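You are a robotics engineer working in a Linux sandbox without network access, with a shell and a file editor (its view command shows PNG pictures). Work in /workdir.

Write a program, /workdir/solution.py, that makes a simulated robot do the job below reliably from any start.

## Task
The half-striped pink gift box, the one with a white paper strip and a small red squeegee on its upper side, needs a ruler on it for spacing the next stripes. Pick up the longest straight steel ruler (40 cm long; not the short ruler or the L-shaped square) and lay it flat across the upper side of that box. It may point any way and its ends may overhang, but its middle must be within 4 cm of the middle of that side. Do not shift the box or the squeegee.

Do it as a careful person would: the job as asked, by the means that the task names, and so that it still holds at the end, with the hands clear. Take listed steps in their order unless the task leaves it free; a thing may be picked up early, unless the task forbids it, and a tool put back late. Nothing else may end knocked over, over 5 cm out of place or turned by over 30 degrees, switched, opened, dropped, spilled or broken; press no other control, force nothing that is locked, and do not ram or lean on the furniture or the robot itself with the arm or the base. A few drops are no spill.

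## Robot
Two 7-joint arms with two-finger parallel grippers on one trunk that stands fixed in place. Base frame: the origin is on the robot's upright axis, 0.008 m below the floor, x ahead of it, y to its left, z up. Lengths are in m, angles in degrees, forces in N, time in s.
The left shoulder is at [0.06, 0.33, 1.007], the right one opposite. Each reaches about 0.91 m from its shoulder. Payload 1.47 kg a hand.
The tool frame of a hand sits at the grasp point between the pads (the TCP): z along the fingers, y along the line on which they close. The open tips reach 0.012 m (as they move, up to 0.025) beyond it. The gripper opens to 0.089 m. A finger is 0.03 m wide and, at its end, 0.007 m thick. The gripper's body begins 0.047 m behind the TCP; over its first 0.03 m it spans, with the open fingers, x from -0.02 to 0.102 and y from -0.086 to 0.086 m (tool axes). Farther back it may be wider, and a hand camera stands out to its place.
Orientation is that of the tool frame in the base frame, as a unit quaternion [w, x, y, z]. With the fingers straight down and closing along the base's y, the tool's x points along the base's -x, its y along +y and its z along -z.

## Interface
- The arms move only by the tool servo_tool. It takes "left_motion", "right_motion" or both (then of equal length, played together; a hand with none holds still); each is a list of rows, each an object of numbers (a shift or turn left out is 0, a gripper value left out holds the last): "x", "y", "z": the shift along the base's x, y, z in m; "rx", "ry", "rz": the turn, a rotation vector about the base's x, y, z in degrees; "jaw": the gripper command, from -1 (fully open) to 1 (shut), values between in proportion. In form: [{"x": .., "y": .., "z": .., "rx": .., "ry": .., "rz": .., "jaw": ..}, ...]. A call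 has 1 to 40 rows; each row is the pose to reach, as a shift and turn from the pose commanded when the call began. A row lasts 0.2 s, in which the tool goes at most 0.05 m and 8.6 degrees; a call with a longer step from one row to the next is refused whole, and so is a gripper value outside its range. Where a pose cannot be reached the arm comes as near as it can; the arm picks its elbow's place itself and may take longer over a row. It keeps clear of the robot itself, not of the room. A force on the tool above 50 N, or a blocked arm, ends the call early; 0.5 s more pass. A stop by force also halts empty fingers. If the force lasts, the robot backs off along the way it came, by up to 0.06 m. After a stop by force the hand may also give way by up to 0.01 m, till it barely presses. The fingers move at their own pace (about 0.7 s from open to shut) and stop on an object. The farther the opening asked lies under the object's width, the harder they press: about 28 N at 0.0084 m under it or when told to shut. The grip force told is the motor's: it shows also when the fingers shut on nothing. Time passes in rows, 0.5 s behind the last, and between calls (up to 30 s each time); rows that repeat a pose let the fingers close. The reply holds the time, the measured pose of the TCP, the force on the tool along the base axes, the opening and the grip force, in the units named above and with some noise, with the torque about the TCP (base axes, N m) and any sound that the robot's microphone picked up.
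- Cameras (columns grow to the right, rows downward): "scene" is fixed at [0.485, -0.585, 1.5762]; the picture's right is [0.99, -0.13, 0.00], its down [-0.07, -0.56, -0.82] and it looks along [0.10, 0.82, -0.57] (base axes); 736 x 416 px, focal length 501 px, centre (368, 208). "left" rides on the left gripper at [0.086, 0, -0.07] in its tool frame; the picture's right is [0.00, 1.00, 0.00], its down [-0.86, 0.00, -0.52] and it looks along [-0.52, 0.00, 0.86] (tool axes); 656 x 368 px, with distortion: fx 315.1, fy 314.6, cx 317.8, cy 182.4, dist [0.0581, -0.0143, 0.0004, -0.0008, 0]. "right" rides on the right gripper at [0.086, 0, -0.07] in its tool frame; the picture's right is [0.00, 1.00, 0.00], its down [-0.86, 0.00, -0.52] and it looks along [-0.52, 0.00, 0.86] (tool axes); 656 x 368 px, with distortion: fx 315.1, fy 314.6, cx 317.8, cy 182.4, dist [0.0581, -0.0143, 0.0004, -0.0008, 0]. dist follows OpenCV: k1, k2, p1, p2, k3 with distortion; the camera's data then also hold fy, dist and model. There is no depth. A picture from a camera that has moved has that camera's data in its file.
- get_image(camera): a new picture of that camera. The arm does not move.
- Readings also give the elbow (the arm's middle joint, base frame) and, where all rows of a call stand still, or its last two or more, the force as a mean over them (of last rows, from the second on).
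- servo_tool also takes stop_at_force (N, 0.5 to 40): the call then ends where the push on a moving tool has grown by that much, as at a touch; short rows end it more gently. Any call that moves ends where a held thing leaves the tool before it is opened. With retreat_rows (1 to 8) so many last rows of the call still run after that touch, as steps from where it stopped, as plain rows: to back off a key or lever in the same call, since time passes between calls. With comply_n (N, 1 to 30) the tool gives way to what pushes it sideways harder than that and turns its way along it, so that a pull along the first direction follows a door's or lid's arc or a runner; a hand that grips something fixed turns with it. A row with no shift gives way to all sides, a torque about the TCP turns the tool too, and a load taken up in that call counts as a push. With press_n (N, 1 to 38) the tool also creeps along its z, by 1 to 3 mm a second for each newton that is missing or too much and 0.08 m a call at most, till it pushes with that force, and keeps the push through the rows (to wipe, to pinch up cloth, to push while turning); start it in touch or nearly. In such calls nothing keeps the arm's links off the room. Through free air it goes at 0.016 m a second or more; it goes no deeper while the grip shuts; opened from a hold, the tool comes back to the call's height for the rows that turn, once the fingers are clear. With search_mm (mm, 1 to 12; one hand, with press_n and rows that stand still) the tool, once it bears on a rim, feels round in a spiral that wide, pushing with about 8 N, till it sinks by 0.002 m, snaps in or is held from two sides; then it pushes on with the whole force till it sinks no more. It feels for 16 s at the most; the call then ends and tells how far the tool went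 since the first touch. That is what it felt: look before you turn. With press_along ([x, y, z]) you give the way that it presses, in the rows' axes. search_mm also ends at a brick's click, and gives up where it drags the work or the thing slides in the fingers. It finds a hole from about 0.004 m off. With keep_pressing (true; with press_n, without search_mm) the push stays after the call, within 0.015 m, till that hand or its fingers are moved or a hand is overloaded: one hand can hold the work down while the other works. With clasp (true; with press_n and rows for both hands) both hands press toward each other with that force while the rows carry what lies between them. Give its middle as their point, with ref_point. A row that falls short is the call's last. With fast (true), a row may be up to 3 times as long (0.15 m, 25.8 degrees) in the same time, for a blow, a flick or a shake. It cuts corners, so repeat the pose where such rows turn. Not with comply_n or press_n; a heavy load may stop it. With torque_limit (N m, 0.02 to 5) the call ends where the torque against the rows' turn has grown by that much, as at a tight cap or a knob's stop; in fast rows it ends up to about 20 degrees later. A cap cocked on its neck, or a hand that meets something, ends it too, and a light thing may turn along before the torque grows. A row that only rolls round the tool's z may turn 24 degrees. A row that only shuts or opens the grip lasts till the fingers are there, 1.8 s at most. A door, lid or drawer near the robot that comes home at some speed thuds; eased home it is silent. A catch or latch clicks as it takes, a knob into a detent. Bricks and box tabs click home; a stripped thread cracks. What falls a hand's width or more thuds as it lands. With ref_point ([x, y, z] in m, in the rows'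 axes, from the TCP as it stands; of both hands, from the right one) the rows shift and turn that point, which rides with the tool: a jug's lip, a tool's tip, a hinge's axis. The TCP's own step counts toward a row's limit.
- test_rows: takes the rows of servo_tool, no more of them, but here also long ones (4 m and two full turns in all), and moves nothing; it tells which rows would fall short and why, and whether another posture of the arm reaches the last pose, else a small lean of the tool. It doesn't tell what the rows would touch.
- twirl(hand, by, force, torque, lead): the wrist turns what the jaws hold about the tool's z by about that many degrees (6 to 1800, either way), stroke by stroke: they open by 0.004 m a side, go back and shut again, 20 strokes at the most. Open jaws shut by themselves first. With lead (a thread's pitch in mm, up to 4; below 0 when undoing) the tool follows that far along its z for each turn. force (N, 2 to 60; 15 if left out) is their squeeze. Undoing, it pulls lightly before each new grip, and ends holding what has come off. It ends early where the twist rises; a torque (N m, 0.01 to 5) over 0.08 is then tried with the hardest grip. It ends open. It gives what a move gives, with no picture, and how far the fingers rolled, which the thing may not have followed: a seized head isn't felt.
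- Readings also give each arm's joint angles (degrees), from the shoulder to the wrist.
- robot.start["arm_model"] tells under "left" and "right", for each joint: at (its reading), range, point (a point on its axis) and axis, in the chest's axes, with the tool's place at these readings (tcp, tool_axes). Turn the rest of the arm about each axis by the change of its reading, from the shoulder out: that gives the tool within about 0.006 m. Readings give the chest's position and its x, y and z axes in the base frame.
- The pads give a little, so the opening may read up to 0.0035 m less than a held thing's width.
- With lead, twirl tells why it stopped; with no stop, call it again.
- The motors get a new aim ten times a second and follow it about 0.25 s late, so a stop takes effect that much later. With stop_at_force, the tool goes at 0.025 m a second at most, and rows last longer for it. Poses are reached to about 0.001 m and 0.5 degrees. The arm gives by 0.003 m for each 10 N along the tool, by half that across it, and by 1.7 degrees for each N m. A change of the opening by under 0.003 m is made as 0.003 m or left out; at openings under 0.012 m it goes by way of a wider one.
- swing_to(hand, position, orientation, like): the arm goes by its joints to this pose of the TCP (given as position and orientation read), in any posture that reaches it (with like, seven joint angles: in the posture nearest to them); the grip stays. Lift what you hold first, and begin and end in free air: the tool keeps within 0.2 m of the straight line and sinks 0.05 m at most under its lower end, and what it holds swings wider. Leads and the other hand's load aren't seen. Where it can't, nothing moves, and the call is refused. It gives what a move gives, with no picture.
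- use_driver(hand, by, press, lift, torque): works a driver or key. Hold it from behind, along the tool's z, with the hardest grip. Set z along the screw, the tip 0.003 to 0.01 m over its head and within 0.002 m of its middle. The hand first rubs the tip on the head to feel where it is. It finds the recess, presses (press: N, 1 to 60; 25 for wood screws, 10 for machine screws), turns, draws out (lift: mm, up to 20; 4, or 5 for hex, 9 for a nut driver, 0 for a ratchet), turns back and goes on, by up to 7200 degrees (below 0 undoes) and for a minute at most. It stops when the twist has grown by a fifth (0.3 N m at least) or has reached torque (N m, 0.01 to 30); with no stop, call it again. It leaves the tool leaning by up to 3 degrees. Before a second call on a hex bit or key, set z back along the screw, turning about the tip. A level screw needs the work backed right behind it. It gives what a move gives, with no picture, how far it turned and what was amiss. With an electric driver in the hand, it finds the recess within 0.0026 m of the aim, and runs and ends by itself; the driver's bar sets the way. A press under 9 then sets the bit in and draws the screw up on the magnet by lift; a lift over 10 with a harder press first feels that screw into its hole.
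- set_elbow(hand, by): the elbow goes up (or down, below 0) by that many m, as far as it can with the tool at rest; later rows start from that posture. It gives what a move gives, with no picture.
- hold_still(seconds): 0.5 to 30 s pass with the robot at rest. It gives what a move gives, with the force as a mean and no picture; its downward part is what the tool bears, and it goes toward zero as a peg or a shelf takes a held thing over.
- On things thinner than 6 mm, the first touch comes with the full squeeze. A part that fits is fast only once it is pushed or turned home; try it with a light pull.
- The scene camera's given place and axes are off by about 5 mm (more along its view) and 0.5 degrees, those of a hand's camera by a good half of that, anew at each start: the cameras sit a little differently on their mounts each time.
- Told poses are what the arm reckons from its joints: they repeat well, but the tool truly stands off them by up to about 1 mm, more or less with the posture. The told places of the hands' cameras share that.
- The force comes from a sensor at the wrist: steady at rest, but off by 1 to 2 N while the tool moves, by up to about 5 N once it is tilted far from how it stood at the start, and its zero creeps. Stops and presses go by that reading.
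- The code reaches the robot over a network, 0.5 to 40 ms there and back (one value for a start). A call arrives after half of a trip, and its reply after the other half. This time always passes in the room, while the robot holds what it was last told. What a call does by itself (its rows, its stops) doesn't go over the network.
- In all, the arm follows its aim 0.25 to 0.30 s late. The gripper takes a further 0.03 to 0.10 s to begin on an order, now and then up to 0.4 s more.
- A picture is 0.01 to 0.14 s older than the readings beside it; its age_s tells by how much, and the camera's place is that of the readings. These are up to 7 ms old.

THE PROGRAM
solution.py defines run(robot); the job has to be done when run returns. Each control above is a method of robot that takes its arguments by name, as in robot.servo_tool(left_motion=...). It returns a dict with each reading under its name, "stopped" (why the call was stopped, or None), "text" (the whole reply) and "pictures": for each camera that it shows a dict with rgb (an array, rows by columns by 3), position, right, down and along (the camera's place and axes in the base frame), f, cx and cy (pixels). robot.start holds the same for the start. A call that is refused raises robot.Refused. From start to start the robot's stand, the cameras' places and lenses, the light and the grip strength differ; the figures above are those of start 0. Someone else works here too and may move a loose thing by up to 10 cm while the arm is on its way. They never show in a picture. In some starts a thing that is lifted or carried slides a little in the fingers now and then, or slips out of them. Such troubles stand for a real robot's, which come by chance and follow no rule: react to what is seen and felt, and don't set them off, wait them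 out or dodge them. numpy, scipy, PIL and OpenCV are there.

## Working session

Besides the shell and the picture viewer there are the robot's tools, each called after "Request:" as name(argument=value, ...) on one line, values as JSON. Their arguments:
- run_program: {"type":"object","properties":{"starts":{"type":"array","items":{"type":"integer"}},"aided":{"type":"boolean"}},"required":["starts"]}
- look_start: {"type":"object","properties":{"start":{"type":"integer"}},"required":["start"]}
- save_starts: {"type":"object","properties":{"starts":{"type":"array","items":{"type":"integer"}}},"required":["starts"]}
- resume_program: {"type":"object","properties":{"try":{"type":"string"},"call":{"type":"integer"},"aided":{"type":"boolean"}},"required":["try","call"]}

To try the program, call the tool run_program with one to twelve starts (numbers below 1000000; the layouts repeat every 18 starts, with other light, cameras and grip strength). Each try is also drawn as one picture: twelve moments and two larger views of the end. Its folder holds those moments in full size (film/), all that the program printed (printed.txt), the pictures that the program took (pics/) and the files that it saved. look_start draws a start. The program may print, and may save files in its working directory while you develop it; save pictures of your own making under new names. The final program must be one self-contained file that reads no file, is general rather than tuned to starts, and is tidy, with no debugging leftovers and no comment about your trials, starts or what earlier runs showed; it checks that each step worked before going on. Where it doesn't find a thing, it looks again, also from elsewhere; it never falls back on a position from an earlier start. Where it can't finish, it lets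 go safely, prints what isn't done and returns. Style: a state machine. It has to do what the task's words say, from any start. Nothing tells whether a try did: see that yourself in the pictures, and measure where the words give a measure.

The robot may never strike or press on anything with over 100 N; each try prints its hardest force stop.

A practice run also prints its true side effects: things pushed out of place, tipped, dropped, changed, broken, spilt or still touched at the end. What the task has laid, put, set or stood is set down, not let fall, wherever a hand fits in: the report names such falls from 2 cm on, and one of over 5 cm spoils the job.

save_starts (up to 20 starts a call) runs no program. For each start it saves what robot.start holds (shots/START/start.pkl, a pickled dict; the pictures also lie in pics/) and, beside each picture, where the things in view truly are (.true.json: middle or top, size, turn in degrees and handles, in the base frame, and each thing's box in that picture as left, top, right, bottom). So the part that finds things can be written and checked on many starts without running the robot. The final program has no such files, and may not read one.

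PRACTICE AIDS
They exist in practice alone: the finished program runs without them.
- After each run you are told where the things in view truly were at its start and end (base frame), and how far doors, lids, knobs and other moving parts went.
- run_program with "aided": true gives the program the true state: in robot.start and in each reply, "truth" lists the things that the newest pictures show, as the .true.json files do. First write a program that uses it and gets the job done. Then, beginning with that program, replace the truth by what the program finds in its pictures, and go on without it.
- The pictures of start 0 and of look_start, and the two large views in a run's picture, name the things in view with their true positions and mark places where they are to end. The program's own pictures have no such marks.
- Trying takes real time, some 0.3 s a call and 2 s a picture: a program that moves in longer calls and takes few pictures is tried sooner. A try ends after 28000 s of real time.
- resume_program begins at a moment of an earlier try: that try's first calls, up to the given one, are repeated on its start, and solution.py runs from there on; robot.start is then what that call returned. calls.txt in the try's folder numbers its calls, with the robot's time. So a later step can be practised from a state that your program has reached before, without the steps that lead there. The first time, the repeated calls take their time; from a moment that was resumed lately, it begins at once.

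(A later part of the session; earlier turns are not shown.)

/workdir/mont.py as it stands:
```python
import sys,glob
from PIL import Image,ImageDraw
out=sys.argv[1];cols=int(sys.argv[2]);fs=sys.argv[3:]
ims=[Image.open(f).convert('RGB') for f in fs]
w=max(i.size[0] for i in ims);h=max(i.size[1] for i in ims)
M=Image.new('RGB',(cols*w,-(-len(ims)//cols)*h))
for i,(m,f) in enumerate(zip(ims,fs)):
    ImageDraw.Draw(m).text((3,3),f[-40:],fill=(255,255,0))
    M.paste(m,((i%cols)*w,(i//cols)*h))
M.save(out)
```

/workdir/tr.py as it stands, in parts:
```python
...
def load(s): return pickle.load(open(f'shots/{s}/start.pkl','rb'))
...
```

Request:
run_program(starts=[0,2,3,4,5,6,9,11], aided=true)

```text
start 0: the program ran to its end; ended at 71 s after 36 calls; force stops 0; side effects: none; picture: runs/005_start0/film.png
truly, at the start (base frame, m): long steel ruler middle [0.755, 0.027, 0.81], turned -170.0 degrees; gift box upper side top [0.651, 0.224, 1.08], turned -66.0 degrees; glued strip end middle [0.464, 0.312, 1.04], its own corners [[0.438, 0.301, 1.028], [0.489, 0.323, 1.028], [0.489, 0.323, 1.053], [0.439, 0.301, 1.053]], 38% lying open; glued strip end middle [0.466, 0.313, 0.986], its own corners [[0.442, 0.302, 0.973], [0.489, 0.323, 0.973], [0.489, 0.323, 0.998], [0.442, 0.302, 0.998]], 38% lying open; glued strip middle [0.593, 0.354, 1.08], its own corners [[0.759, 0.436, 1.077], [0.419, 0.294, 1.079], [0.428, 0.271, 1.079], [0.768, 0.413, 1.077]], 100% lying open; glued strip end middle [0.462, 0.311, 0.931], its own corners [[0.435, 0.299, 0.919], [0.489, 0.323, 0.919], [0.489, 0.323, 0.944], [0.435, 0.299, 0.944]], 42% lying open; red squeegee middle [0.644, 0.351, 1.083], turned -66.0 degrees; glued strip end middle [0.464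, 0.312, 0.877], its own corners [[0.439, 0.301, 0.864], [0.489, 0.323, 0.864], [0.489, 0.323, 0.889], [0.439, 0.301, 0.889]], 34% lying open; half-striped gift box middle [0.643, 0.243, 0.944], turned -66.0 degrees
truly, at the end (base frame, m): long steel ruler middle [0.644, 0.237, 1.081], turned -156.0 degrees; gift box upper side top [0.651, 0.224, 1.08], turned -66.0 degrees; glued strip end middle [0.464, 0.312, 1.04], its own corners [[0.438, 0.301, 1.028], [0.489, 0.323, 1.028], [0.489, 0.323, 1.053], [0.438, 0.301, 1.053]], 38% lying open; glued strip end middle [0.466, 0.312, 0.986], its own corners [[0.442, 0.302, 0.973], [0.489, 0.323, 0.973], [0.489, 0.323, 0.998], [0.442, 0.302, 0.998]], 38% lying open; glued strip end middle [0.462, 0.311, 0.931], its own corners [[0.435, 0.299, 0.919], [0.489, 0.323, 0.919], [0.489, 0.323, 0.944], [0.435, 0.299, 0.944]], 42% lying open; half-striped gift box middle [0.643, 0.243, 0.944], turned -66.0 degrees; glued strip middle [0.593, 0.354, 1.08], its own corners [[0.759, 0.436, 1.077], [0.419, 0.294, 1.079], [0.428, 0.271, 1.079], [0.768, 0.413, 1.077]], 100% lying open; glued strip end middle [0.464, 0.312, 0.877], its own corners [[0.439, 0.301, 0.864], [0.489, 0.323, 0.864], [0.489, 0.323, 0.889], [0.439, 0.301, 0.889]], 34% lying open; red squeegee middle [0.644, 0.351, 1.083], turned -66.0 degrees; paper offcut middle [0.683, 0.072, 0.808], its own corners [[0.693, 0.094, 0.808], [0.659, 0.07, 0.808], [0.672, 0.05, 0.808], [0.707, 0.074, 0.808]], 100% lying open; paper offcut middle [0.75, 0.088, 0.808], its own corners [[0.772, 0.101, 0.808], [0.726, 0.098, 0.808], [0.728, 0.074, 0.808], [0.774, 0.077, 0.808]], 100% lying open; glued strip end middle [0.717, 0.422, 1.04], its own corners [[0.689, 0.41, 1.028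], [0.745, 0.434, 1.028], [0.745, 0.435, 1.053], [0.689, 0.41, 1.053]], 42% lying open; paper scrap middle [0.448, -0.22, 0.808], its own corners [[0.459, -0.21, 0.808], [0.434, -0.214, 0.807], [0.437, -0.231, 0.808], [0.462, -0.226, 0.808]], 100% lying open; steel square middle [0.656, 0.26, 0.808], turned -148.0 degrees
truly, parts that move: tool drawer slides from 0 (shut) to 300 (open) mm: 0 at the start, 0 to 0 on the way, 0 at the end

start 2: the program ran to its end; ended at 84 s after 45 calls; force stops 0; side effects: none; picture: runs/005_start2/film.png
truly, at the start (base frame, m): long steel ruler middle [0.78, 0.076, 0.793], turned -163.0 degrees; gift box upper side top [0.655, 0.26, 1.063], turned -60.0 degrees; glued strip end middle [0.459, 0.326, 1.023], its own corners [[0.435, 0.312, 1.011], [0.483, 0.339, 1.011], [0.483, 0.339, 1.036], [0.435, 0.312, 1.036]], 38% lying open; glued strip end middle [0.461, 0.326, 0.969], its own corners [[0.439, 0.314, 0.956], [0.483, 0.339, 0.956], [0.483, 0.339, 0.981], [0.439, 0.314, 0.981]], 38% lying open; glued strip middle [0.583, 0.382, 1.063], its own corners [[0.738, 0.482, 1.061], [0.416, 0.303, 1.062], [0.428, 0.281, 1.062], [0.75, 0.461, 1.061]], 100% lying open; glued strip end middle [0.457, 0.324, 0.914], its own corners [[0.432, 0.309, 0.902], [0.483, 0.339, 0.902], [0.483, 0.339, 0.927], [0.432, 0.309, 0.927]], 42% lying open; red squeegee middle [0.634, 0.385, 1.066], turned -60.0 degrees; glued strip end middle [0.459, 0.325, 0.86], its own corners [[0.435, 0.311, 0.847], [0.483, 0.339, 0.847], [0.483, 0.339, 0.872], [0.435, 0.311, 0.872]], 34% lying open; paper scrap middle [0.504, -0.205, 0.791], its own corners [[0.514, -0.193, 0.791], [0.49, -0.201, 0.791], [0.494, -0.217,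 0.791], [0.519, -0.209, 0.791]], 100% lying open
truly, at the end (base frame, m): long steel ruler middle [0.647, 0.274, 1.064], turned -150.0 degrees; gift box upper side top [0.655, 0.26, 1.063], turned -60.0 degrees; glued strip end middle [0.459, 0.325, 1.023], its own corners [[0.435, 0.312, 1.011], [0.483, 0.339, 1.011], [0.483, 0.339, 1.036], [0.435, 0.312, 1.036]], 38% lying open; glued strip end middle [0.461, 0.326, 0.969], its own corners [[0.439, 0.313, 0.956], [0.483, 0.339, 0.956], [0.483, 0.339, 0.981], [0.439, 0.314, 0.981]], 38% lying open; glued strip end middle [0.457, 0.324, 0.914], its own corners [[0.432, 0.309, 0.902], [0.483, 0.339, 0.902], [0.483, 0.339, 0.927], [0.432, 0.309, 0.927]], 42% lying open; half-striped gift box middle [0.645, 0.278, 0.927], turned -60.0 degrees; glued strip middle [0.583, 0.382, 1.063], its own corners [[0.738, 0.482, 1.061], [0.416, 0.303, 1.062], [0.428, 0.281, 1.062], [0.75, 0.461, 1.061]], 100% lying open; glued strip end middle [0.459, 0.325, 0.86], its own corners [[0.435, 0.311, 0.847], [0.483, 0.339, 0.847], [0.483, 0.339, 0.872], [0.435, 0.311, 0.872]], 34% lying open; red squeegee middle [0.634, 0.385, 1.066], turned -60.0 degrees; paper offcut middle [0.704, 0.112, 0.791], its own corners [[0.712, 0.135, 0.791], [0.68, 0.107, 0.791], [0.696, 0.089, 0.791], [0.728, 0.117, 0.791]], 100% lying open; paper offcut middle [0.769, 0.135, 0.791], its own corners [[0.79, 0.152, 0.791], [0.744, 0.143, 0.791], [0.749, 0.119, 0.791], [0.794, 0.128, 0.791]], 100% lying open; glued strip end middle [0.698, 0.464, 1.023], its own corners [[0.671, 0.448, 1.011], [0.724, 0.479, 1.011], [0.724, 0.48, 1.036], [0.671, 0.448, 1.036]], 42% lying open; paper scrap middle [0.504, -0.205, 0.791], its own corners [[0.514, -0.193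, 0.791], [0.49, -0.201, 0.791], [0.494, -0.217, 0.791], [0.519, -0.209, 0.791]], 100% lying open; glued strip end middle [0.699, 0.465, 0.969], its own corners [[0.671, 0.448, 0.956], [0.728, 0.481, 0.957], [0.727, 0.481, 0.982], [0.671, 0.448, 0.981]], 43% lying open; steel square middle [0.655, 0.296, 0.791], turned -141.0 degrees
truly, parts that move: tool drawer slides from 0 (shut) to 300 (open) mm: 0 at the start, 0 to 0 on the way, 0 at the end

start 3: the program ran to its end; ended at 86 s after 45 calls; force stops 0; side effects: none; picture: runs/005_start3/film.png
truly, at the start (base frame, m): long steel ruler middle [0.793, 0.065, 0.794], turned -167.0 degrees; gift box upper side top [0.678, 0.256, 1.064], turned -63.0 degrees; glued strip end middle [0.486, 0.332, 1.024], its own corners [[0.462, 0.32, 1.011], [0.511, 0.344, 1.011], [0.511, 0.344, 1.036], [0.462, 0.32, 1.036]], 38% lying open; glued strip end middle [0.488, 0.333, 0.969], its own corners [[0.466, 0.321, 0.957], [0.511, 0.344, 0.957], [0.511, 0.344, 0.982], [0.466, 0.321, 0.982]], 38% lying open; glued strip middle [0.613, 0.381, 1.063], its own corners [[0.773, 0.473, 1.061], [0.443, 0.312, 1.062], [0.453, 0.29, 1.062], [0.784, 0.451, 1.061]], 100% lying open; glued strip end middle [0.485, 0.331, 0.915], its own corners [[0.458, 0.318, 0.902], [0.511, 0.344, 0.902], [0.511, 0.344, 0.927], [0.458, 0.318, 0.927]], 42% lying open; paper scrap middle [0.502, -0.2, 0.791], its own corners [[0.512, -0.189, 0.791], [0.487, -0.195, 0.791], [0.491, -0.211, 0.791], [0.516, -0.205, 0.791]], 100% lying open; red squeegee middle [0.664, 0.382, 1.067], turned -63.0 degrees
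truly, at the end (base frame, m): long steel ruler middle [0.672, 0.27, 1.064], turned -153.0 degrees; gift box upper side top [0.678, 0.256, 1.064], turned -63.0 degrees; glued strip end middle [0.486, 0.332, 1.024], its own corners [[0.462, 0.32, 1.011], [0.511, 0.344, 1.011], [0.511, 0.344, 1.036], [0.462, 0.32, 1.036]], 38% lying open; glued strip end middle [0.488, 0.333, 0.969], its own corners [[0.466, 0.321, 0.957], [0.511, 0.344, 0.957], [0.511, 0.344, 0.982], [0.465, 0.321, 0.982]], 38% lying open; glued strip end middle [0.485, 0.331, 0.915], its own corners [[0.458, 0.318, 0.902], [0.511, 0.344, 0.902], [0.511, 0.344, 0.927], [0.458, 0.318, 0.927]], 42% lying open; half-striped gift box middle [0.669, 0.274, 0.928], turned -63.0 degrees; glued strip middle [0.613, 0.381, 1.063], its own corners [[0.773, 0.473, 1.061], [0.443, 0.312, 1.062], [0.453, 0.29, 1.062], [0.784, 0.451, 1.061]], 100% lying open; glued strip end middle [0.487, 0.332, 0.86], its own corners [[0.462, 0.319, 0.848], [0.511, 0.344, 0.848], [0.511, 0.344, 0.873], [0.462, 0.319, 0.873]], 34% lying open; red squeegee middle [0.664, 0.382, 1.067], turned -63.0 degrees; paper offcut middle [0.719, 0.105, 0.791], its own corners [[0.728, 0.128, 0.791], [0.695, 0.102, 0.791], [0.71, 0.083, 0.791], [0.743, 0.109, 0.791]], 100% lying open; paper offcut middle [0.785, 0.125, 0.791], its own corners [[0.807, 0.14, 0.791], [0.761, 0.134, 0.791], [0.764, 0.11, 0.791], [0.81, 0.116, 0.791]], 100% lying open; glued strip end middle [0.733, 0.457, 1.024], its own corners [[0.705, 0.443, 1.011], [0.76, 0.471, 1.012], [0.76, 0.471, 1.037], [0.705, 0.443, 1.036]], 42% lying open; paper scrap middle [0.502, -0.2, 0.791], its own corners [[0.512, -0.189, 0.791], [0.487, -0.195, 0.791], [0.491, -0.211, 0.791],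 [0.516, -0.205, 0.791]], 100% lying open; glued strip end middle [0.734, 0.458, 0.969], its own corners [[0.705, 0.443, 0.957], [0.763, 0.473, 0.957], [0.763, 0.473, 0.982], [0.705, 0.443, 0.982]], 43% lying open; steel square middle [0.681, 0.292, 0.792], turned -145.0 degrees
truly, parts that move: tool drawer slides from 0 (shut) to 300 (open) mm: 0 at the start, 0 to 0 on the way, 0 at the end

start 4: the program ran to its end; ended at 88 s after 45 calls; force stops 0; side effects: none; picture: runs/005_start4/film.png
truly, at the start (base frame, m): long steel ruler middle [0.803, -0.054, 0.812], turned -173.0 degrees; gift box upper side top [0.711, 0.149, 1.082], turned -70.0 degrees; glued strip end middle [0.529, 0.247, 1.042], its own corners [[0.503, 0.237, 1.029], [0.555, 0.256, 1.029], [0.555, 0.256, 1.054], [0.503, 0.237, 1.054]], 38% lying open; glued strip end middle [0.531, 0.247, 0.987], its own corners [[0.507, 0.238, 0.975], [0.555, 0.256, 0.975], [0.555, 0.256, 1.0], [0.507, 0.239, 1.0]], 38% lying open; glued strip middle [0.661, 0.281, 1.081], its own corners [[0.83, 0.354, 1.079], [0.483, 0.231, 1.08], [0.491, 0.208, 1.08], [0.838, 0.331, 1.079]], 100% lying open; glued strip end middle [0.527, 0.246, 0.933], its own corners [[0.499, 0.235, 0.92], [0.555, 0.256, 0.92], [0.555, 0.256, 0.945], [0.499, 0.236, 0.945]], 42% lying open; red squeegee middle [0.711, 0.276, 1.085], turned -70.0 degrees; glued strip end middle [0.529, 0.246, 0.878], its own corners [[0.503, 0.237, 0.866], [0.555, 0.256, 0.866], [0.555, 0.256, 0.891], [0.503, 0.237, 0.891]], 34% lying open
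truly, at the end (base frame, m): long steel ruler middle [0.706, 0.164, 1.082], turned -160.0 degrees; gift box upper side top [0.711, 0.149, 1.082], turned -70.0 degrees; glued strip end middle [0.529, 0.247, 1.042], its own corners [[0.503, 0.237, 1.029], [0.555, 0.256, 1.029], [0.555, 0.256, 1.054], [0.503, 0.237, 1.054]], 38% lying open; glued strip end middle [0.531, 0.247, 0.987], its own corners [[0.507, 0.238, 0.975], [0.555, 0.256, 0.975], [0.555, 0.256, 1.0], [0.507, 0.238, 1.0]], 38% lying open; glued strip end middle [0.527, 0.246, 0.933], its own corners [[0.499, 0.235, 0.92], [0.555, 0.256, 0.92], [0.555, 0.256, 0.945], [0.499, 0.235, 0.945]], 42% lying open; half-striped gift box middle [0.704, 0.168, 0.946], turned -70.0 degrees; glued strip middle [0.661, 0.281, 1.081], its own corners [[0.83, 0.354, 1.079], [0.483, 0.231, 1.08], [0.491, 0.208, 1.08], [0.838, 0.331, 1.079]], 100% lying open; glued strip end middle [0.529, 0.246, 0.878], its own corners [[0.503, 0.237, 0.866], [0.555, 0.256, 0.866], [0.555, 0.256, 0.891], [0.503, 0.237, 0.891]], 34% lying open; red squeegee middle [0.711, 0.276, 1.085], turned -70.0 degrees; paper offcut middle [0.734, -0.005, 0.809], its own corners [[0.746, 0.016, 0.809], [0.71, -0.006, 0.809], [0.723, -0.026, 0.809], [0.758, -0.004, 0.809]], 100% lying open; paper offcut middle [0.802, 0.007, 0.809], its own corners [[0.825, 0.02, 0.809], [0.779, 0.018, 0.809], [0.779, -0.006, 0.809], [0.826, -0.004, 0.809]], 100% lying open; glued strip end middle [0.788, 0.343, 1.042], its own corners [[0.759, 0.332, 1.03], [0.816, 0.354, 1.03], [0.816, 0.354, 1.055], [0.759, 0.332, 1.055]], 42% lying open; paper scrap middle [0.484, -0.284, 0.809], its own corners [[0.495, -0.274, 0.809], [0.47, -0.277, 0.809], [0.472, -0.294, 0.809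], [0.497, -0.291, 0.809]], 100% lying open; glued strip end middle [0.789, 0.343, 0.988], its own corners [[0.759, 0.332, 0.975], [0.82, 0.355, 0.975], [0.82, 0.355, 1.0], [0.759, 0.332, 1.0]], 43% lying open; steel square middle [0.718, 0.185, 0.81], turned -151.0 degrees

start 5: the program ran to its end; ended at 86 s after 45 calls; force stops 0; side effects: none; picture: runs/005_start5/film.png
truly, at the start (base frame, m): long steel ruler middle [0.758, 0.118, 0.804], turned -162.0 degrees; gift box upper side top [0.628, 0.299, 1.074], turned -59.0 degrees; glued strip end middle [0.431, 0.361, 1.034], its own corners [[0.407, 0.346, 1.022], [0.454, 0.375, 1.022], [0.454, 0.375, 1.047], [0.407, 0.346, 1.047]], 38% lying open; glued strip end middle [0.432, 0.361, 0.98], its own corners [[0.411, 0.348, 0.967], [0.454, 0.375, 0.967], [0.454, 0.375, 0.992], [0.411, 0.348, 0.992]], 38% lying open; glued strip end middle [0.429, 0.359, 0.925], its own corners [[0.404, 0.344, 0.913], [0.454, 0.375, 0.913], [0.454, 0.375, 0.938], [0.404, 0.344, 0.938]], 42% lying open; glued strip middle [0.553, 0.42, 1.074], its own corners [[0.706, 0.523, 1.072], [0.389, 0.337, 1.073], [0.401, 0.316, 1.073], [0.718, 0.502, 1.072]], 100% lying open; red squeegee middle [0.604, 0.424, 1.077], turned -59.0 degrees; glued strip end middle [0.431, 0.36, 0.871], its own corners [[0.407, 0.346, 0.858], [0.454, 0.375, 0.858], [0.454, 0.375, 0.883], [0.407, 0.346, 0.883]], 34% lying open
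truly, at the end (base frame, m): long steel ruler middle [0.621, 0.311, 1.075], turned -150.0 degrees; gift box upper side top [0.628, 0.299, 1.074], turned -59.0 degrees; glued strip end middle [0.431, 0.36, 1.034], its own corners [[0.407, 0.346, 1.022], [0.454, 0.375, 1.022], [0.454, 0.375, 1.047], [0.407, 0.346, 1.047]], 38% lying open; glued strip end middle [0.432, 0.361, 0.98], its own corners [[0.411, 0.348, 0.967], [0.454, 0.375, 0.967], [0.454, 0.375, 0.992], [0.411, 0.348, 0.992]], 38% lying open; glued strip end middle [0.429, 0.359, 0.925], its own corners [[0.404, 0.344, 0.913], [0.454, 0.375, 0.913], [0.454, 0.375, 0.938], [0.404, 0.344, 0.938]], 42% lying open; half-striped gift box middle [0.617, 0.317, 0.938], turned -59.0 degrees; glued strip middle [0.553, 0.42, 1.074], its own corners [[0.706, 0.523, 1.072], [0.389, 0.337, 1.073], [0.401, 0.316, 1.073], [0.718, 0.502, 1.072]], 100% lying open; glued strip end middle [0.431, 0.36, 0.871], its own corners [[0.407, 0.346, 0.858], [0.454, 0.375, 0.858], [0.454, 0.375, 0.883], [0.407, 0.346, 0.883]], 34% lying open; red squeegee middle [0.604, 0.424, 1.077], turned -59.0 degrees; paper offcut middle [0.68, 0.153, 0.802], its own corners [[0.687, 0.176, 0.802], [0.657, 0.147, 0.802], [0.673, 0.13, 0.802], [0.704, 0.158, 0.802]], 100% lying open; paper offcut middle [0.745, 0.177, 0.802], its own corners [[0.765, 0.194, 0.802], [0.72, 0.184, 0.802], [0.725, 0.161, 0.802], [0.77, 0.171, 0.802]], 100% lying open; glued strip end middle [0.666, 0.504, 1.034], its own corners [[0.64, 0.488, 1.022], [0.692, 0.52, 1.022], [0.692, 0.52, 1.047], [0.64, 0.488, 1.047]], 42% lying open; paper scrap middle [0.488, -0.169, 0.802], its own corners [[0.497, -0.157, 0.802], [0.473, -0.165, 0.802], [0.478, -0.181, 0.802],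 [0.502, -0.173, 0.802]], 100% lying open; glued strip end middle [0.668, 0.505, 0.98], its own corners [[0.64, 0.488, 0.967], [0.696, 0.522, 0.968], [0.696, 0.522, 0.993], [0.64, 0.488, 0.992]], 43% lying open; steel square middle [0.628, 0.336, 0.802], turned -140.0 degrees
truly, parts that move: tool drawer slides from 0 (shut) to 300 (open) mm: 0 at the start, 0 to 0 on the way, 0 at the end

start 6: the program ran to its end; ended at 73 s after 36 calls; force stops 0; side effects: none; picture: runs/005_start6/film.png
truly, at the start (base frame, m): long steel ruler middle [0.742, -0.087, 0.799], turned -171.0 degrees; gift box upper side top [0.642, 0.112, 1.069], turned -68.0 degrees; glued strip end middle [0.456, 0.203, 1.029], its own corners [[0.431, 0.193, 1.017], [0.482, 0.214, 1.017], [0.482, 0.214, 1.042], [0.431, 0.193, 1.042]], 38% lying open; glued strip end middle [0.458, 0.204, 0.975], its own corners [[0.435, 0.194, 0.962], [0.482, 0.214, 0.962], [0.482, 0.214, 0.987], [0.435, 0.194, 0.987]], 38% lying open; glued strip middle [0.587, 0.243, 1.068], its own corners [[0.753, 0.322, 1.066], [0.411, 0.186, 1.067], [0.42, 0.163, 1.067], [0.762, 0.299, 1.066]], 100% lying open; glued strip end middle [0.455, 0.202, 0.92], its own corners [[0.427, 0.191, 0.908], [0.482, 0.214, 0.908], [0.482, 0.214, 0.933], [0.427, 0.191, 0.933]], 42% lying open; red squeegee middle [0.637, 0.239, 1.072], turned -67.0 degrees
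truly, at the end (base frame, m): long steel ruler middle [0.638, 0.125, 1.069], turned -159.0 degrees; gift box upper side top [0.642, 0.112, 1.069], turned -68.0 degrees; glued strip end middle [0.456, 0.203, 1.029], its own corners [[0.431, 0.193, 1.017], [0.482, 0.213, 1.017], [0.482, 0.213, 1.042], [0.431, 0.193, 1.042]], 38% lying open; glued strip end middle [0.458, 0.204, 0.975], its own corners [[0.435, 0.194, 0.962], [0.482, 0.213, 0.962], [0.482, 0.213, 0.987], [0.435, 0.194, 0.987]], 38% lying open; glued strip end middle [0.455, 0.202, 0.92], its own corners [[0.427, 0.191, 0.908], [0.482, 0.213, 0.908], [0.482, 0.213, 0.933], [0.427, 0.191, 0.933]], 42% lying open; half-striped gift box middle [0.634, 0.131, 0.933], turned -68.0 degrees; glued strip middle [0.587, 0.243, 1.068], its own corners [[0.753, 0.322, 1.066], [0.411, 0.186, 1.067], [0.42, 0.163, 1.067], [0.762, 0.299, 1.066]], 100% lying open; glued strip end middle [0.457, 0.203, 0.866], its own corners [[0.431, 0.192, 0.853], [0.482, 0.213, 0.853], [0.482, 0.213, 0.878], [0.431, 0.192, 0.878]], 34% lying open; red squeegee middle [0.637, 0.239, 1.072], turned -67.0 degrees; paper offcut middle [0.671, -0.041, 0.797], its own corners [[0.682, -0.019, 0.796], [0.647, -0.043, 0.796], [0.66, -0.062, 0.796], [0.695, -0.039, 0.796]], 100% lying open; paper offcut middle [0.739, -0.026, 0.797], its own corners [[0.761, -0.013, 0.796], [0.715, -0.016, 0.796], [0.716, -0.04, 0.796], [0.762, -0.037, 0.796]], 100% lying open; glued strip end middle [0.711, 0.309, 1.029], its own corners [[0.683, 0.297, 1.017], [0.739, 0.321, 1.017], [0.739, 0.321, 1.042], [0.683, 0.297, 1.042]], 42% lying open; paper scrap middle [0.431, -0.329, 0.797], its own corners [[0.442, -0.318, 0.796], [0.417, -0.322, 0.796], [0.42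, -0.339, 0.796], [0.445, -0.335, 0.797]], 100% lying open; glued strip end middle [0.713, 0.309, 0.975], its own corners [[0.683, 0.297, 0.962], [0.743, 0.322, 0.962], [0.743, 0.322, 0.987], [0.683, 0.297, 0.987]], 43% lying open; steel square middle [0.647, 0.148, 0.797], turned -149.0 degrees
truly, parts that move: tool drawer slides from 0 (shut) to 300 (open) mm: 0 at the start, 0 to 0 on the way, 0 at the end

start 9: the program ran to its end; ended at 86 s after 45 calls; force stops 0; side effects: none; picture: runs/005_start9/film.png
truly, at the start (base frame, m): long steel ruler middle [0.815, 0.037, 0.806], turned -162.0 degrees; gift box upper side top [0.687, 0.219, 1.076], turned -59.0 degrees; glued strip end middle [0.49, 0.281, 1.036], its own corners [[0.466, 0.268, 1.023], [0.513, 0.295, 1.023], [0.513, 0.295, 1.048], [0.466, 0.267, 1.048]], 38% lying open; glued strip end middle [0.492, 0.282, 0.981], its own corners [[0.47, 0.269, 0.969], [0.513, 0.295, 0.969], [0.513, 0.295, 0.994], [0.47, 0.269, 0.994]], 38% lying open; glued strip middle [0.613, 0.34, 1.075], its own corners [[0.766, 0.443, 1.073], [0.448, 0.258, 1.074], [0.46, 0.237, 1.074], [0.778, 0.422, 1.073]], 100% lying open; glued strip end middle [0.488, 0.28, 0.927], its own corners [[0.463, 0.265, 0.914], [0.513, 0.295, 0.914], [0.513, 0.295, 0.939], [0.463, 0.265, 0.939]], 42% lying open
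truly, at the end (base frame, m): long steel ruler middle [0.679, 0.232, 1.076], turned -149.0 degrees; gift box upper side top [0.687, 0.219, 1.076], turned -59.0 degrees; glued strip end middle [0.49, 0.281, 1.036], its own corners [[0.466, 0.267, 1.023], [0.513, 0.295, 1.023], [0.513, 0.295, 1.048], [0.466, 0.267, 1.048]], 38% lying open; glued strip end middle [0.492, 0.282, 0.981], its own corners [[0.47, 0.269, 0.969], [0.513, 0.295, 0.969], [0.513, 0.295, 0.994], [0.47, 0.269, 0.994]], 38% lying open; glued strip end middle [0.488, 0.28, 0.927], its own corners [[0.463, 0.265, 0.914], [0.513, 0.295, 0.914], [0.513, 0.295, 0.939], [0.463, 0.265, 0.939]], 42% lying open; half-striped gift box middle [0.676, 0.236, 0.94], turned -59.0 degrees; glued strip middle [0.613, 0.34, 1.075], its own corners [[0.766, 0.443, 1.073], [0.448, 0.258, 1.074], [0.46, 0.237, 1.074], [0.778, 0.422, 1.073]], 100% lying open; glued strip end middle [0.49, 0.281, 0.872], its own corners [[0.466, 0.267, 0.86], [0.513, 0.295, 0.86], [0.513, 0.295, 0.885], [0.466, 0.267, 0.885]], 34% lying open; red squeegee middle [0.663, 0.344, 1.079], turned -59.0 degrees; paper offcut middle [0.738, 0.072, 0.803], its own corners [[0.745, 0.095, 0.803], [0.715, 0.067, 0.803], [0.731, 0.049, 0.803], [0.762, 0.078, 0.803]], 100% lying open; paper offcut middle [0.803, 0.096, 0.803], its own corners [[0.823, 0.113, 0.803], [0.778, 0.103, 0.803], [0.783, 0.08, 0.803], [0.828, 0.09, 0.803]], 100% lying open; glued strip end middle [0.726, 0.424, 1.036], its own corners [[0.7, 0.408, 1.024], [0.752, 0.44, 1.024], [0.752, 0.44, 1.049], [0.7, 0.408, 1.049]], 42% lying open; paper scrap middle [0.543, -0.248, 0.803], its own corners [[0.553, -0.236, 0.803], [0.529, -0.244, 0.803], [0.534, -0.26, 0.803], [0.558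, -0.252, 0.803]], 100% lying open; steel square middle [0.687, 0.255, 0.804], turned -140.0 degrees; glued strip end middle [0.728, 0.425, 0.982], its own corners [[0.7, 0.408, 0.969], [0.756, 0.441, 0.969], [0.756, 0.442, 0.994], [0.7, 0.408, 0.994]], 43% lying open
truly, parts that move: tool drawer slides from 0 (shut) to 300 (open) mm: 0 at the start, 0 to 0 on the way, 0 at the end

start 11: the program ran to its end; ended at 87 s after 45 calls; force stops 0; side effects: none; picture: runs/005_start11/film.png
truly, at the start (base frame, m): long steel ruler middle [0.733, 0.084, 0.803], turned -165.0 degrees; gift box upper side top [0.614, 0.273, 1.073], turned -62.0 degrees; glued strip end middle [0.421, 0.346, 1.033], its own corners [[0.396, 0.333, 1.02], [0.445, 0.358, 1.02], [0.445, 0.358, 1.045], [0.396, 0.333, 1.045]], 38% lying open; glued strip end middle [0.422, 0.346, 0.978], its own corners [[0.4, 0.334, 0.966], [0.445, 0.358, 0.966], [0.445, 0.358, 0.991], [0.4, 0.335, 0.991]], 38% lying open; glued strip middle [0.546, 0.397, 1.072], its own corners [[0.705, 0.492, 1.071], [0.377, 0.324, 1.071], [0.388, 0.302, 1.071], [0.716, 0.47, 1.071]], 100% lying open; glued strip end middle [0.419, 0.344, 0.924], its own corners [[0.393, 0.331, 0.911], [0.445, 0.358, 0.911], [0.445, 0.358, 0.936], [0.393, 0.331, 0.936]], 42% lying open; red squeegee middle [0.597, 0.399, 1.075], turned -62.0 degrees; glued strip end middle [0.421, 0.345, 0.869], its own corners [[0.396, 0.332, 0.857], [0.445, 0.358, 0.857], [0.445, 0.358, 0.882], [0.396, 0.332, 0.882]], 34% lying open; paper scrap middle [0.447, -0.186, 0.8], its own corners [[0.457, -0.175, 0.8], [0.432, -0.181, 0.8], [0.436, -0.198, 0.8], [0.461, -0.191, 0.8]], 100% lying open
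truly, at the end (base frame, m): long steel ruler middle [0.606, 0.287, 1.073], turned -152.0 degrees; gift box upper side top [0.614, 0.273, 1.073], turned -62.0 degrees; glued strip end middle [0.42, 0.345, 1.033], its own corners [[0.396, 0.333, 1.02], [0.445, 0.358, 1.02], [0.445, 0.358, 1.045], [0.396, 0.333, 1.045]], 38% lying open; glued strip end middle [0.422, 0.346, 0.978], its own corners [[0.4, 0.334, 0.966], [0.445, 0.358, 0.966], [0.445, 0.358, 0.991], [0.4, 0.334, 0.991]], 38% lying open; glued strip end middle [0.419, 0.344, 0.924], its own corners [[0.393, 0.33, 0.911], [0.445, 0.358, 0.911], [0.445, 0.358, 0.936], [0.393, 0.33, 0.936]], 42% lying open; half-striped gift box middle [0.604, 0.291, 0.936], turned -62.0 degrees; glued strip middle [0.546, 0.397, 1.072], its own corners [[0.705, 0.492, 1.071], [0.377, 0.324, 1.071], [0.388, 0.302, 1.071], [0.716, 0.47, 1.071]], 100% lying open; glued strip end middle [0.421, 0.345, 0.869], its own corners [[0.396, 0.332, 0.857], [0.445, 0.358, 0.857], [0.445, 0.358, 0.882], [0.396, 0.332, 0.882]], 34% lying open; red squeegee middle [0.597, 0.399, 1.075], turned -62.0 degrees; paper offcut middle [0.658, 0.124, 0.8], its own corners [[0.666, 0.146, 0.8], [0.634, 0.119, 0.8], [0.649, 0.101, 0.8], [0.681, 0.128, 0.8]], 100% lying open; paper offcut middle [0.724, 0.145, 0.8], its own corners [[0.745, 0.16, 0.8], [0.699, 0.153, 0.8], [0.703, 0.129, 0.8], [0.748, 0.136, 0.8]], 100% lying open; glued strip end middle [0.664, 0.475, 1.033], its own corners [[0.637, 0.461, 1.02], [0.691, 0.49, 1.02], [0.691, 0.49, 1.045], [0.637, 0.461, 1.045]], 42% lying open; paper scrap middle [0.447, -0.186, 0.8], its own corners [[0.457, -0.175, 0.8], [0.432, -0.181, 0.8], [0.436, -0.198, 0.8], [0.461, -0.191, 0.8]], 100% lying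 open; glued strip end middle [0.666, 0.476, 0.978], its own corners [[0.637, 0.461, 0.966], [0.694, 0.492, 0.966], [0.694, 0.492, 0.991], [0.637, 0.461, 0.991]], 43% lying open; steel square middle [0.616, 0.309, 0.8], turned -143.0 degrees
truly, parts that move: tool drawer slides from 0 (shut) to 300 (open) mm: 0 at the start, 0 to 0 on the way, 0 at the end
```

```bash
cd /workdir; grep -c MOVED runs/005*/log.txt | tr '\n' ' '; for s in 0 2 3 4 5 6 9 11; do echo; echo $s; grep -E "^(zero|lift|lower|rest)" runs/005_start$s/log.txt | sed -E 's/ right.*F / /; s/stop.*//' | tr '\n' '|'; done; echo;  grep -vE "^PIC|gift" runs/005_start9/log.txt | sed -E 's/err \[[^]]*\]//; s/stop stopped.*got//; s/M \[[^]]*\]//; s/stop None//' | cut -c1-150 | sed -n 5,30p; ls runs/005_start9/pics/*.png | xargs -n1 basename | tr '\n' ' '
```

```text
runs/005_start0/log.txt:0 runs/005_start11/log.txt:0 runs/005_start2/log.txt:0 runs/005_start3/log.txt:0 runs/005_start4/log.txt:0 runs/005_start5/log.txt:0 runs/005_start6/log.txt:0 runs/005_start9/log.txt:0 
0
zero [-0.2 -0.7 -0.3] M [-0.01 -0.02 -0.07] w 0.0399 0.1 |lift [-0.4 -0.8 -1.5] M [ 0.02  0.12 -0.1 ] w 0.0007 23.4 |lower [-0.5 -0.7 -0.6] M [-0.14  0.11 -0.14] w 0.0007 23.1 |rest [-0.8 -1.   0.5] M [-0.04  0.04 -0.2 ] w 0.0007 23.9 |
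2
zero [ 0.1 -1.6 -0.1] M [ 0.05  0.05 -0.05] w 0.0396 0.0 |lift [ 0.5 -1.5 -1.1] M [0.02 0.22 0.  ] w 0.0007 24.2 |lower [ 0.4 -1.  -1.4] M [ 0.05  0.23 -0.06] w 0.0007 23.3 |rest [ 0.3 -1.6 -0.2] M [ 0.05  0.17 -0.09] w 0.0007 23.7 |
3
zero [2.9 6.2 1. ] M [-0.22  0.05  0.24] w 0.04 0.1 |lift [ 3.1  6.  -0.1] M [-0.21  0.19  0.27] w 0.0009 23.4 |lower [ 3.1  5.8 -0.2] M [-0.25  0.16  0.52] w 0.0009 22.8 |rest [3.4 5.8 1.7] M [-0.24  0.11  0.53] w 0.0009 23.2 |
4
zero [ 0.9 -0.8  0.6] M [-0.05  0.14  0.08] w 0.04 0.1 |lift [ 0.9 -0.5 -0.3] M [-0.06  0.3   0.07] w 0.0007 23.9 |lower [ 0.9 -0.8 -0.5] M [-0.06  0.28  0.07] w 0.0007 23.7 |rest [ 0.8 -0.9  1.2] M [-0.08  0.21  0.08] w 0.0007 23.1 |
5
zero [-3.7 -0.5  0.1] M [ 0.01  0.02 -0.52] w 0.0396 0.1 |lift [-3.8 -0.3 -0.4] M [-0.08  0.19 -0.55] w 0.0007 23.6 |lower [-4.   0.   0.2] M [-0.22  0.14 -0.58] w 0.0007 23.7 |rest [-4.3 -0.6  1.4] M [-0.18  0.07 -0.65] w 0.0007 24.0 |
6
zero [-0.8  1.5 -0.5] M [ 0.04 -0.02 -0.14] w 0.04 0.1 |lift [-0.3  1.8 -1.9] M [ 0.1   0.11 -0.08] w 0.0008 23.5 |lower [-0.5  1.7 -1.9] M [ 0.07  0.13 -0.05] w 0.0008 23.7 |rest [-0.6  1.4 -0.5] M [ 0.08  0.07 -0.06] w 0.0008 23.7 |
9
zero [-1.2  0.8  0.1] M [-0.01  0.   -0.19] w 0.04 0.0 |lift [-1.1  0.7 -1. ] M [-0.01  0.15 -0.18] w 0.0008 23.5 |lower [-0.9  0.8 -0.6] M [-0.1   0.13 -0.11] w 0.0008 23.2 |rest [-1.2  0.8  0.5] M [-0.09  0.09 -0.13] w 0.0008 23.6 |
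11
zero [ 0.  -0.4  0.1] M [-0.01 -0.01  0.  ] w 0.04 0.1 |lift [ 0.  -0.1 -1.2] M [ 0.02  0.14 -0.01] w 0.0009 23.8 |lower [-0.2 -0.2 -1.2] M [-0.01  0.14 -0.05] w 0.0009 23.2 |rest [ 0.1 -0.1  0.1] M [ 0.01  0.   -0.06] w 0.0009 23.5 |
leftlook left t 5.5 pos [0.4672 0.2773 1.3163]  F [ 0.4 -0.3  0. ]  w 0.0888 0.1  q [  72.5   -9.8  -53.1   65.   -10.2  108.6 -175.1]
out right t 7.5 pos [ 0.42   -0.2801  1.1504]  F [-0.1  0.   0. ]  w 0.0888 0.1  q [  28.2  -20.6  -15.4  106.3   -5.4   93.8 -166.6]
look right t 15.7 pos [ 0.6444 -0.1587  1.1304]  F [-0.3 -0.3  0.3]  w 0.0888 0.1  q [ 14.   43.    8.3  26.8  -6.1 110.2 104.2]
    long steel ruler [0.815, 0.037, 0.806] -162.0 2 [0.803, 0.809]
low right t 18.1 pos [ 0.7013 -0.0419  0.9064]  F [-0.1 -0.2  0.3]  w 0.0 22.6  q [22.1 58.9  5.7 37.5 -4.6 83.7 97.3]
    long steel ruler [0.815, 0.037, 0.806] -162.0 2 [0.803, 0.809]
side right t 20.2 pos [ 0.6885 -0.004   0.8409]  F [-0.1  0.   0.2]  w 0.0 22.8  q [ 25.1  60.7   5.4  44.9  -4.7  74.4 100.8]
touch right t 23.4 pos [ 0.6884 -0.0041  0.8306]  F [-0.3  0.2  1.1]  w 0.0 22.2  q [ 25.   61.1   5.4  46.   -4.6  73.1 100.8]
press right t 24.6 pos [ 0.6884 -0.0041  0.8305]  F [-1.  -0.7  3.6]  w 0.0 22.2  q [ 25.1  61.    5.3  46.1  -4.7  72.9 100.8]
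drag right t 30.7 pos [ 0.5304 -0.055   0.83  ]  F [0.2 0.3 1.9]  w 0.0 21.7  q [ 24.4  23.7   6.4 109.6  -3.2  46.7 104.1]
up right t 32.3 pos [ 0.5305 -0.055   0.8495]  F [-0.3 -0.2  0.7]  w 0.0 22.5  q [ 24.3  21.9   6.5 108.6  -2.8  49.5 103.8]
up right t 34.6 pos [ 0.6189 -0.1323  1.119 ]  F [-0.4  0.3  0.4]  w 0.0888 0.1  q [ 18.9  30.    1.2  50.8  -0.7  99.4 104.9]
    long steel ruler [0.661, -0.016, 0.807] -163.0 0 [0.806, 0.807]
low right t 36.8 pos [ 0.594  -0.0787  0.9061]  F [ 0.  -0.3  0.3]  w 0.0 22.6  q [22.1 26.2  3.8 92.1 -1.9 61.9 99.4]
    long steel ruler [0.661, -0.016, 0.807] -163.0 0 [0.806, 0.807]
side right t 38.9 pos [ 0.5824 -0.0402  0.8415]  F [ 0.  -0.1  0.3]  w 0.0 22.6  q [ 25.6  32.    4.2  94.1  -2.7  54.1 103.7]
touch right t 42.1 pos [ 0.5824 -0.0405  0.8308]  F [0.1 0.2 0.9]  w 0.0 21.8  q [ 25.6  32.9   4.1  94.7  -2.7  52.7 103.7]
press right t 43.2 pos [ 0.5825 -0.0405  0.8307]  F [-1.2 -1.   3.8]  w 0.0 22.0  q [ 25.6  32.9   4.   94.7  -2.7  52.6 103.8]
drag right t 45.7 pos [ 0.5296 -0.0568  0.8283]  F [0.6 0.6 2. ]  w 0.0 23.1  q [ 26.2  23.7   4.4 109.8  -2.4  46.6 104.9]
up right t 47.3 pos [ 0.5297 -0.0566  0.8483]  F [-0.3 -0.1  0.5]  w 0.0 22.4  q [ 26.1  21.9   4.4 108.8  -2.1  49.5 104.7]
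up right t 49.6 pos [ 0.6159 -0.1349  1.1186]  F [ 0.1 -0.3  0.4]  w 0.0888 0.1  q [ 19.7  28.4  -0.6  53.3   0.1  98.3 104.3]
    long steel ruler [0.609, -0.032, 0.807] -164.0 0 [0.806, 0.807]
turn right t 53.8 pos [ 0.4354 -0.1406  0.9868]  F [-1.1  0.9  0.2]  w 0.04 0.1  q [ -4.    2.7  -5.6 144.5  86.3  92.6 122.8]
turn right t 55.1 pos [ 0.435  -0.1396  0.8364]  F [-1.   0.8  0.2]  w 0.04 0.1  q [ -4.7  31.4  -4.3 136.9  87.1  93.  101.5]
pre right t 57.0 pos [ 0.4353 -0.1402  0.8063]  F [-1.2  0.7  0.3]  w 0.04 0.0  q [ -5.1  37.3  -4.  134.2  87.1  92.9  98.5]
in right t 60.2 pos [ 0.4404 -0.0795  0.8066]  F [-1.3  0.6  0.1]  w 0.04 0.1  q [ -0.5  37.2   1.4 134.   95.4  88.3  98.7]
000_left.png 000_right.png 000_scene.png 002_left.png 004_left.png 011_right.png 013_right.png 022_right.png 025_right.png 034_right.png 045_left.png 047_scene.png 051_left.png 057_left.png 
```

```bash
cd /workdir; p=runs/005_start; python3 mont.py pics/a.png 2 ${p}9/pics/002_left.png ${p}3/pics/004_left.png ${p}9/pics/011_right.png ${p}4/pics/013_right.png ${p}5/pics/034_right.png ${p}2/pics/045_left.png ${p}11/pics/051_left.png ${p}11/pics/022_right.png
```

```text
Traceback (most recent call last):
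  File "/workdir/mont.py", line 4, in <module>
    ims=[Image.open(f).convert('RGB') for f in fs]
         ~~~~~~~~~~^^^
FileNotFoundError: [Errno 2] No such file or directory: 'runs/005_start4/pics/013_right.png'
```

View /workdir/pics/a.png

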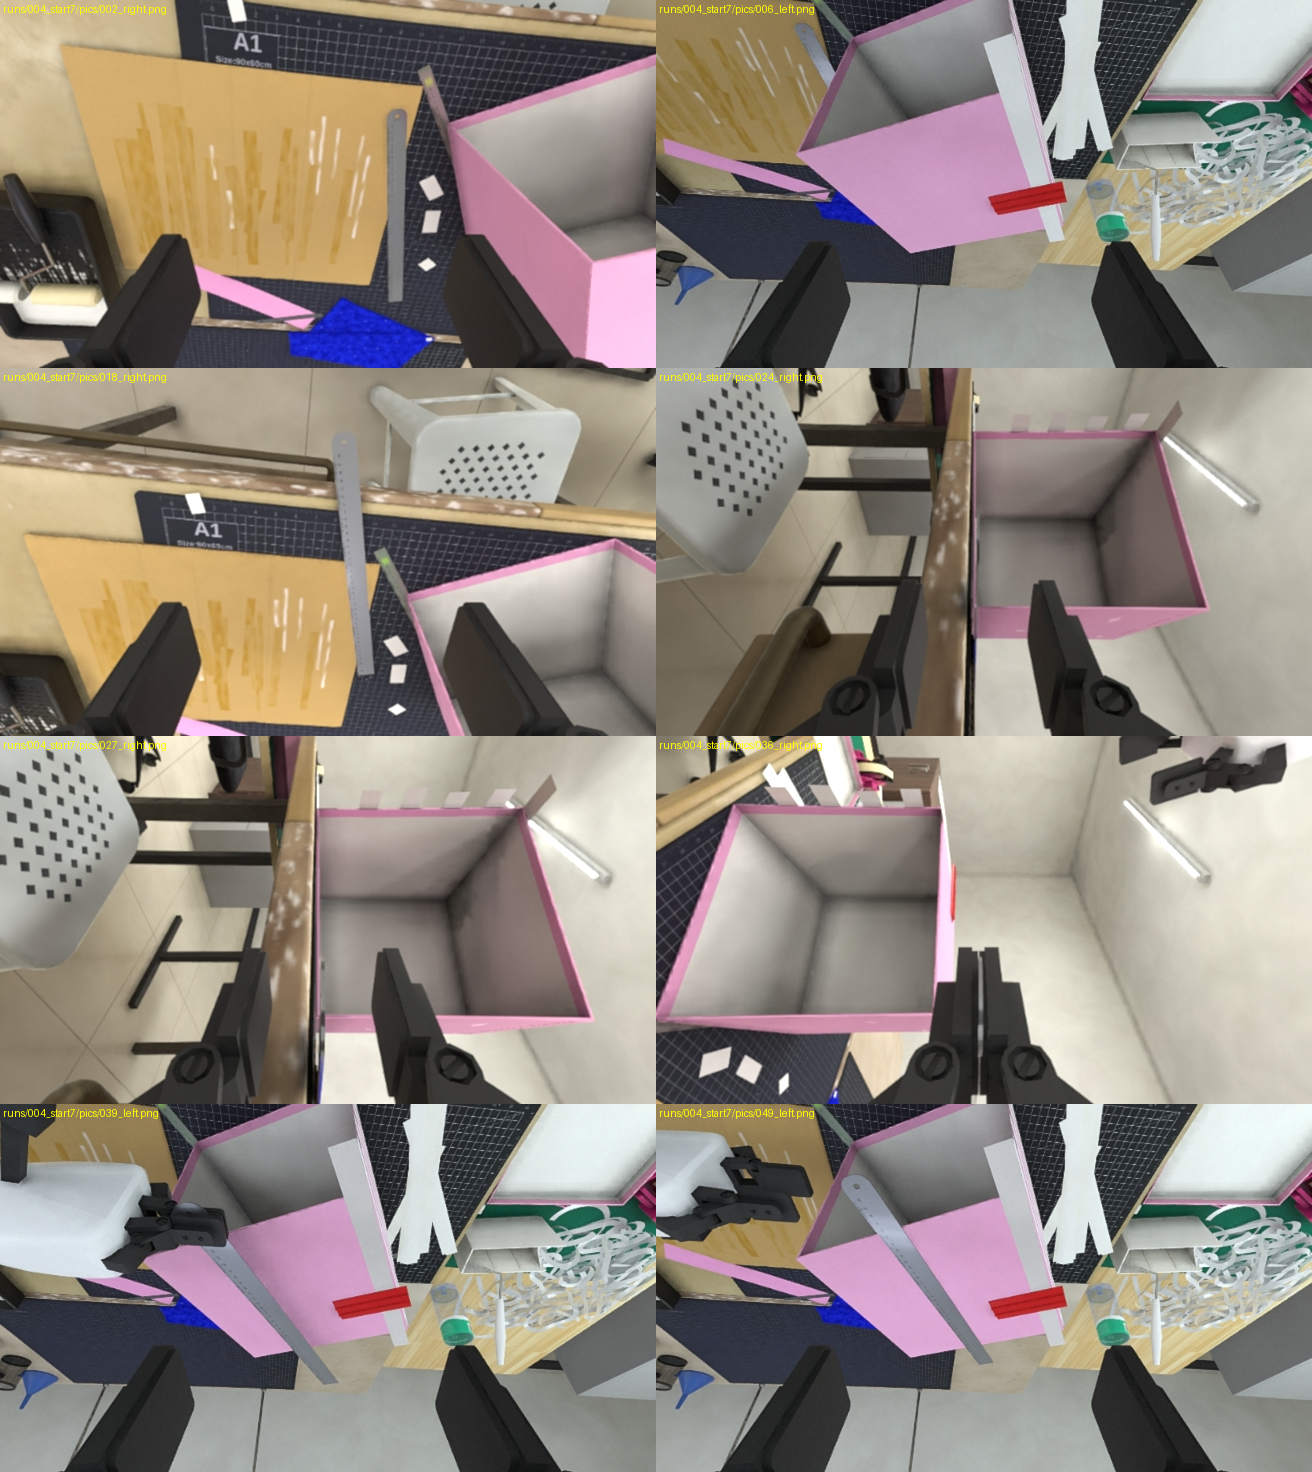

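```bash
cd /workdir; cat > data.py <<'E'
import json,glob,numpy as np
from PIL import Image
def loadpic(png):
    d=json.load(open(png[:-4]+'.json'))
    d={k:(np.array(v) if isinstance(v,list) else v) for k,v in d.items()}
    d['rgb']=np.array(Image.open(png).convert('RGB'));d['file']=png
    return d
def tagged(run):
    "pictures of an aided run (e4.py) with tag and truth"
    fs=[f for f in sorted(glob.glob(run+'/pics/*.png')) if '/000_' not in f]
    L=[json.loads(l[4:]) for l in open(run+'/log.txt') if l.startswith('PIC')]
    out=[]
    for f,l in zip(fs,L):
        p=loadpic(f);p['tag']=l['tag'];p['cam']=l['cam'];p['truth']={t['name']:t for t in l['truth']};out.append(p)
    return out
def montage(ims,cols,out='pics/a.png',scale=1):
    w=max(i.shape[1] for i in ims);h=max(i.shape[0] for i in ims)
    M=Image.new('RGB',(cols*w,-(-len(ims)//cols)*h))
    for i,m in enumerate(ims): M.paste(Image.fromarray(np.clip(m,0,255).astype(np.uint8)),((i%cols)*w,(i//cols)*h))
    if scale!=1: M=M.resize((int(M.size[0]*scale),int(M.size[1]*scale)),Image.LANCZOS)
    M.save(out)
S=[0,2,3,4,5,6,9,11]
E
python3 -c "
from data import *
g=lambda s,t,i=0:[p for p in tagged(f'runs/005_start{s}') if p['tag']==t][i]['rgb']
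montage([g(9,'box1'),g(3,'box2'),g(9,'look'),g(4,'hover'),g(5,'after',-1),g(2,'lift'),g(11,'held'),g(11,'after'),g(6,'after')],3,scale=0.75)"
```

```text
(no output)
```

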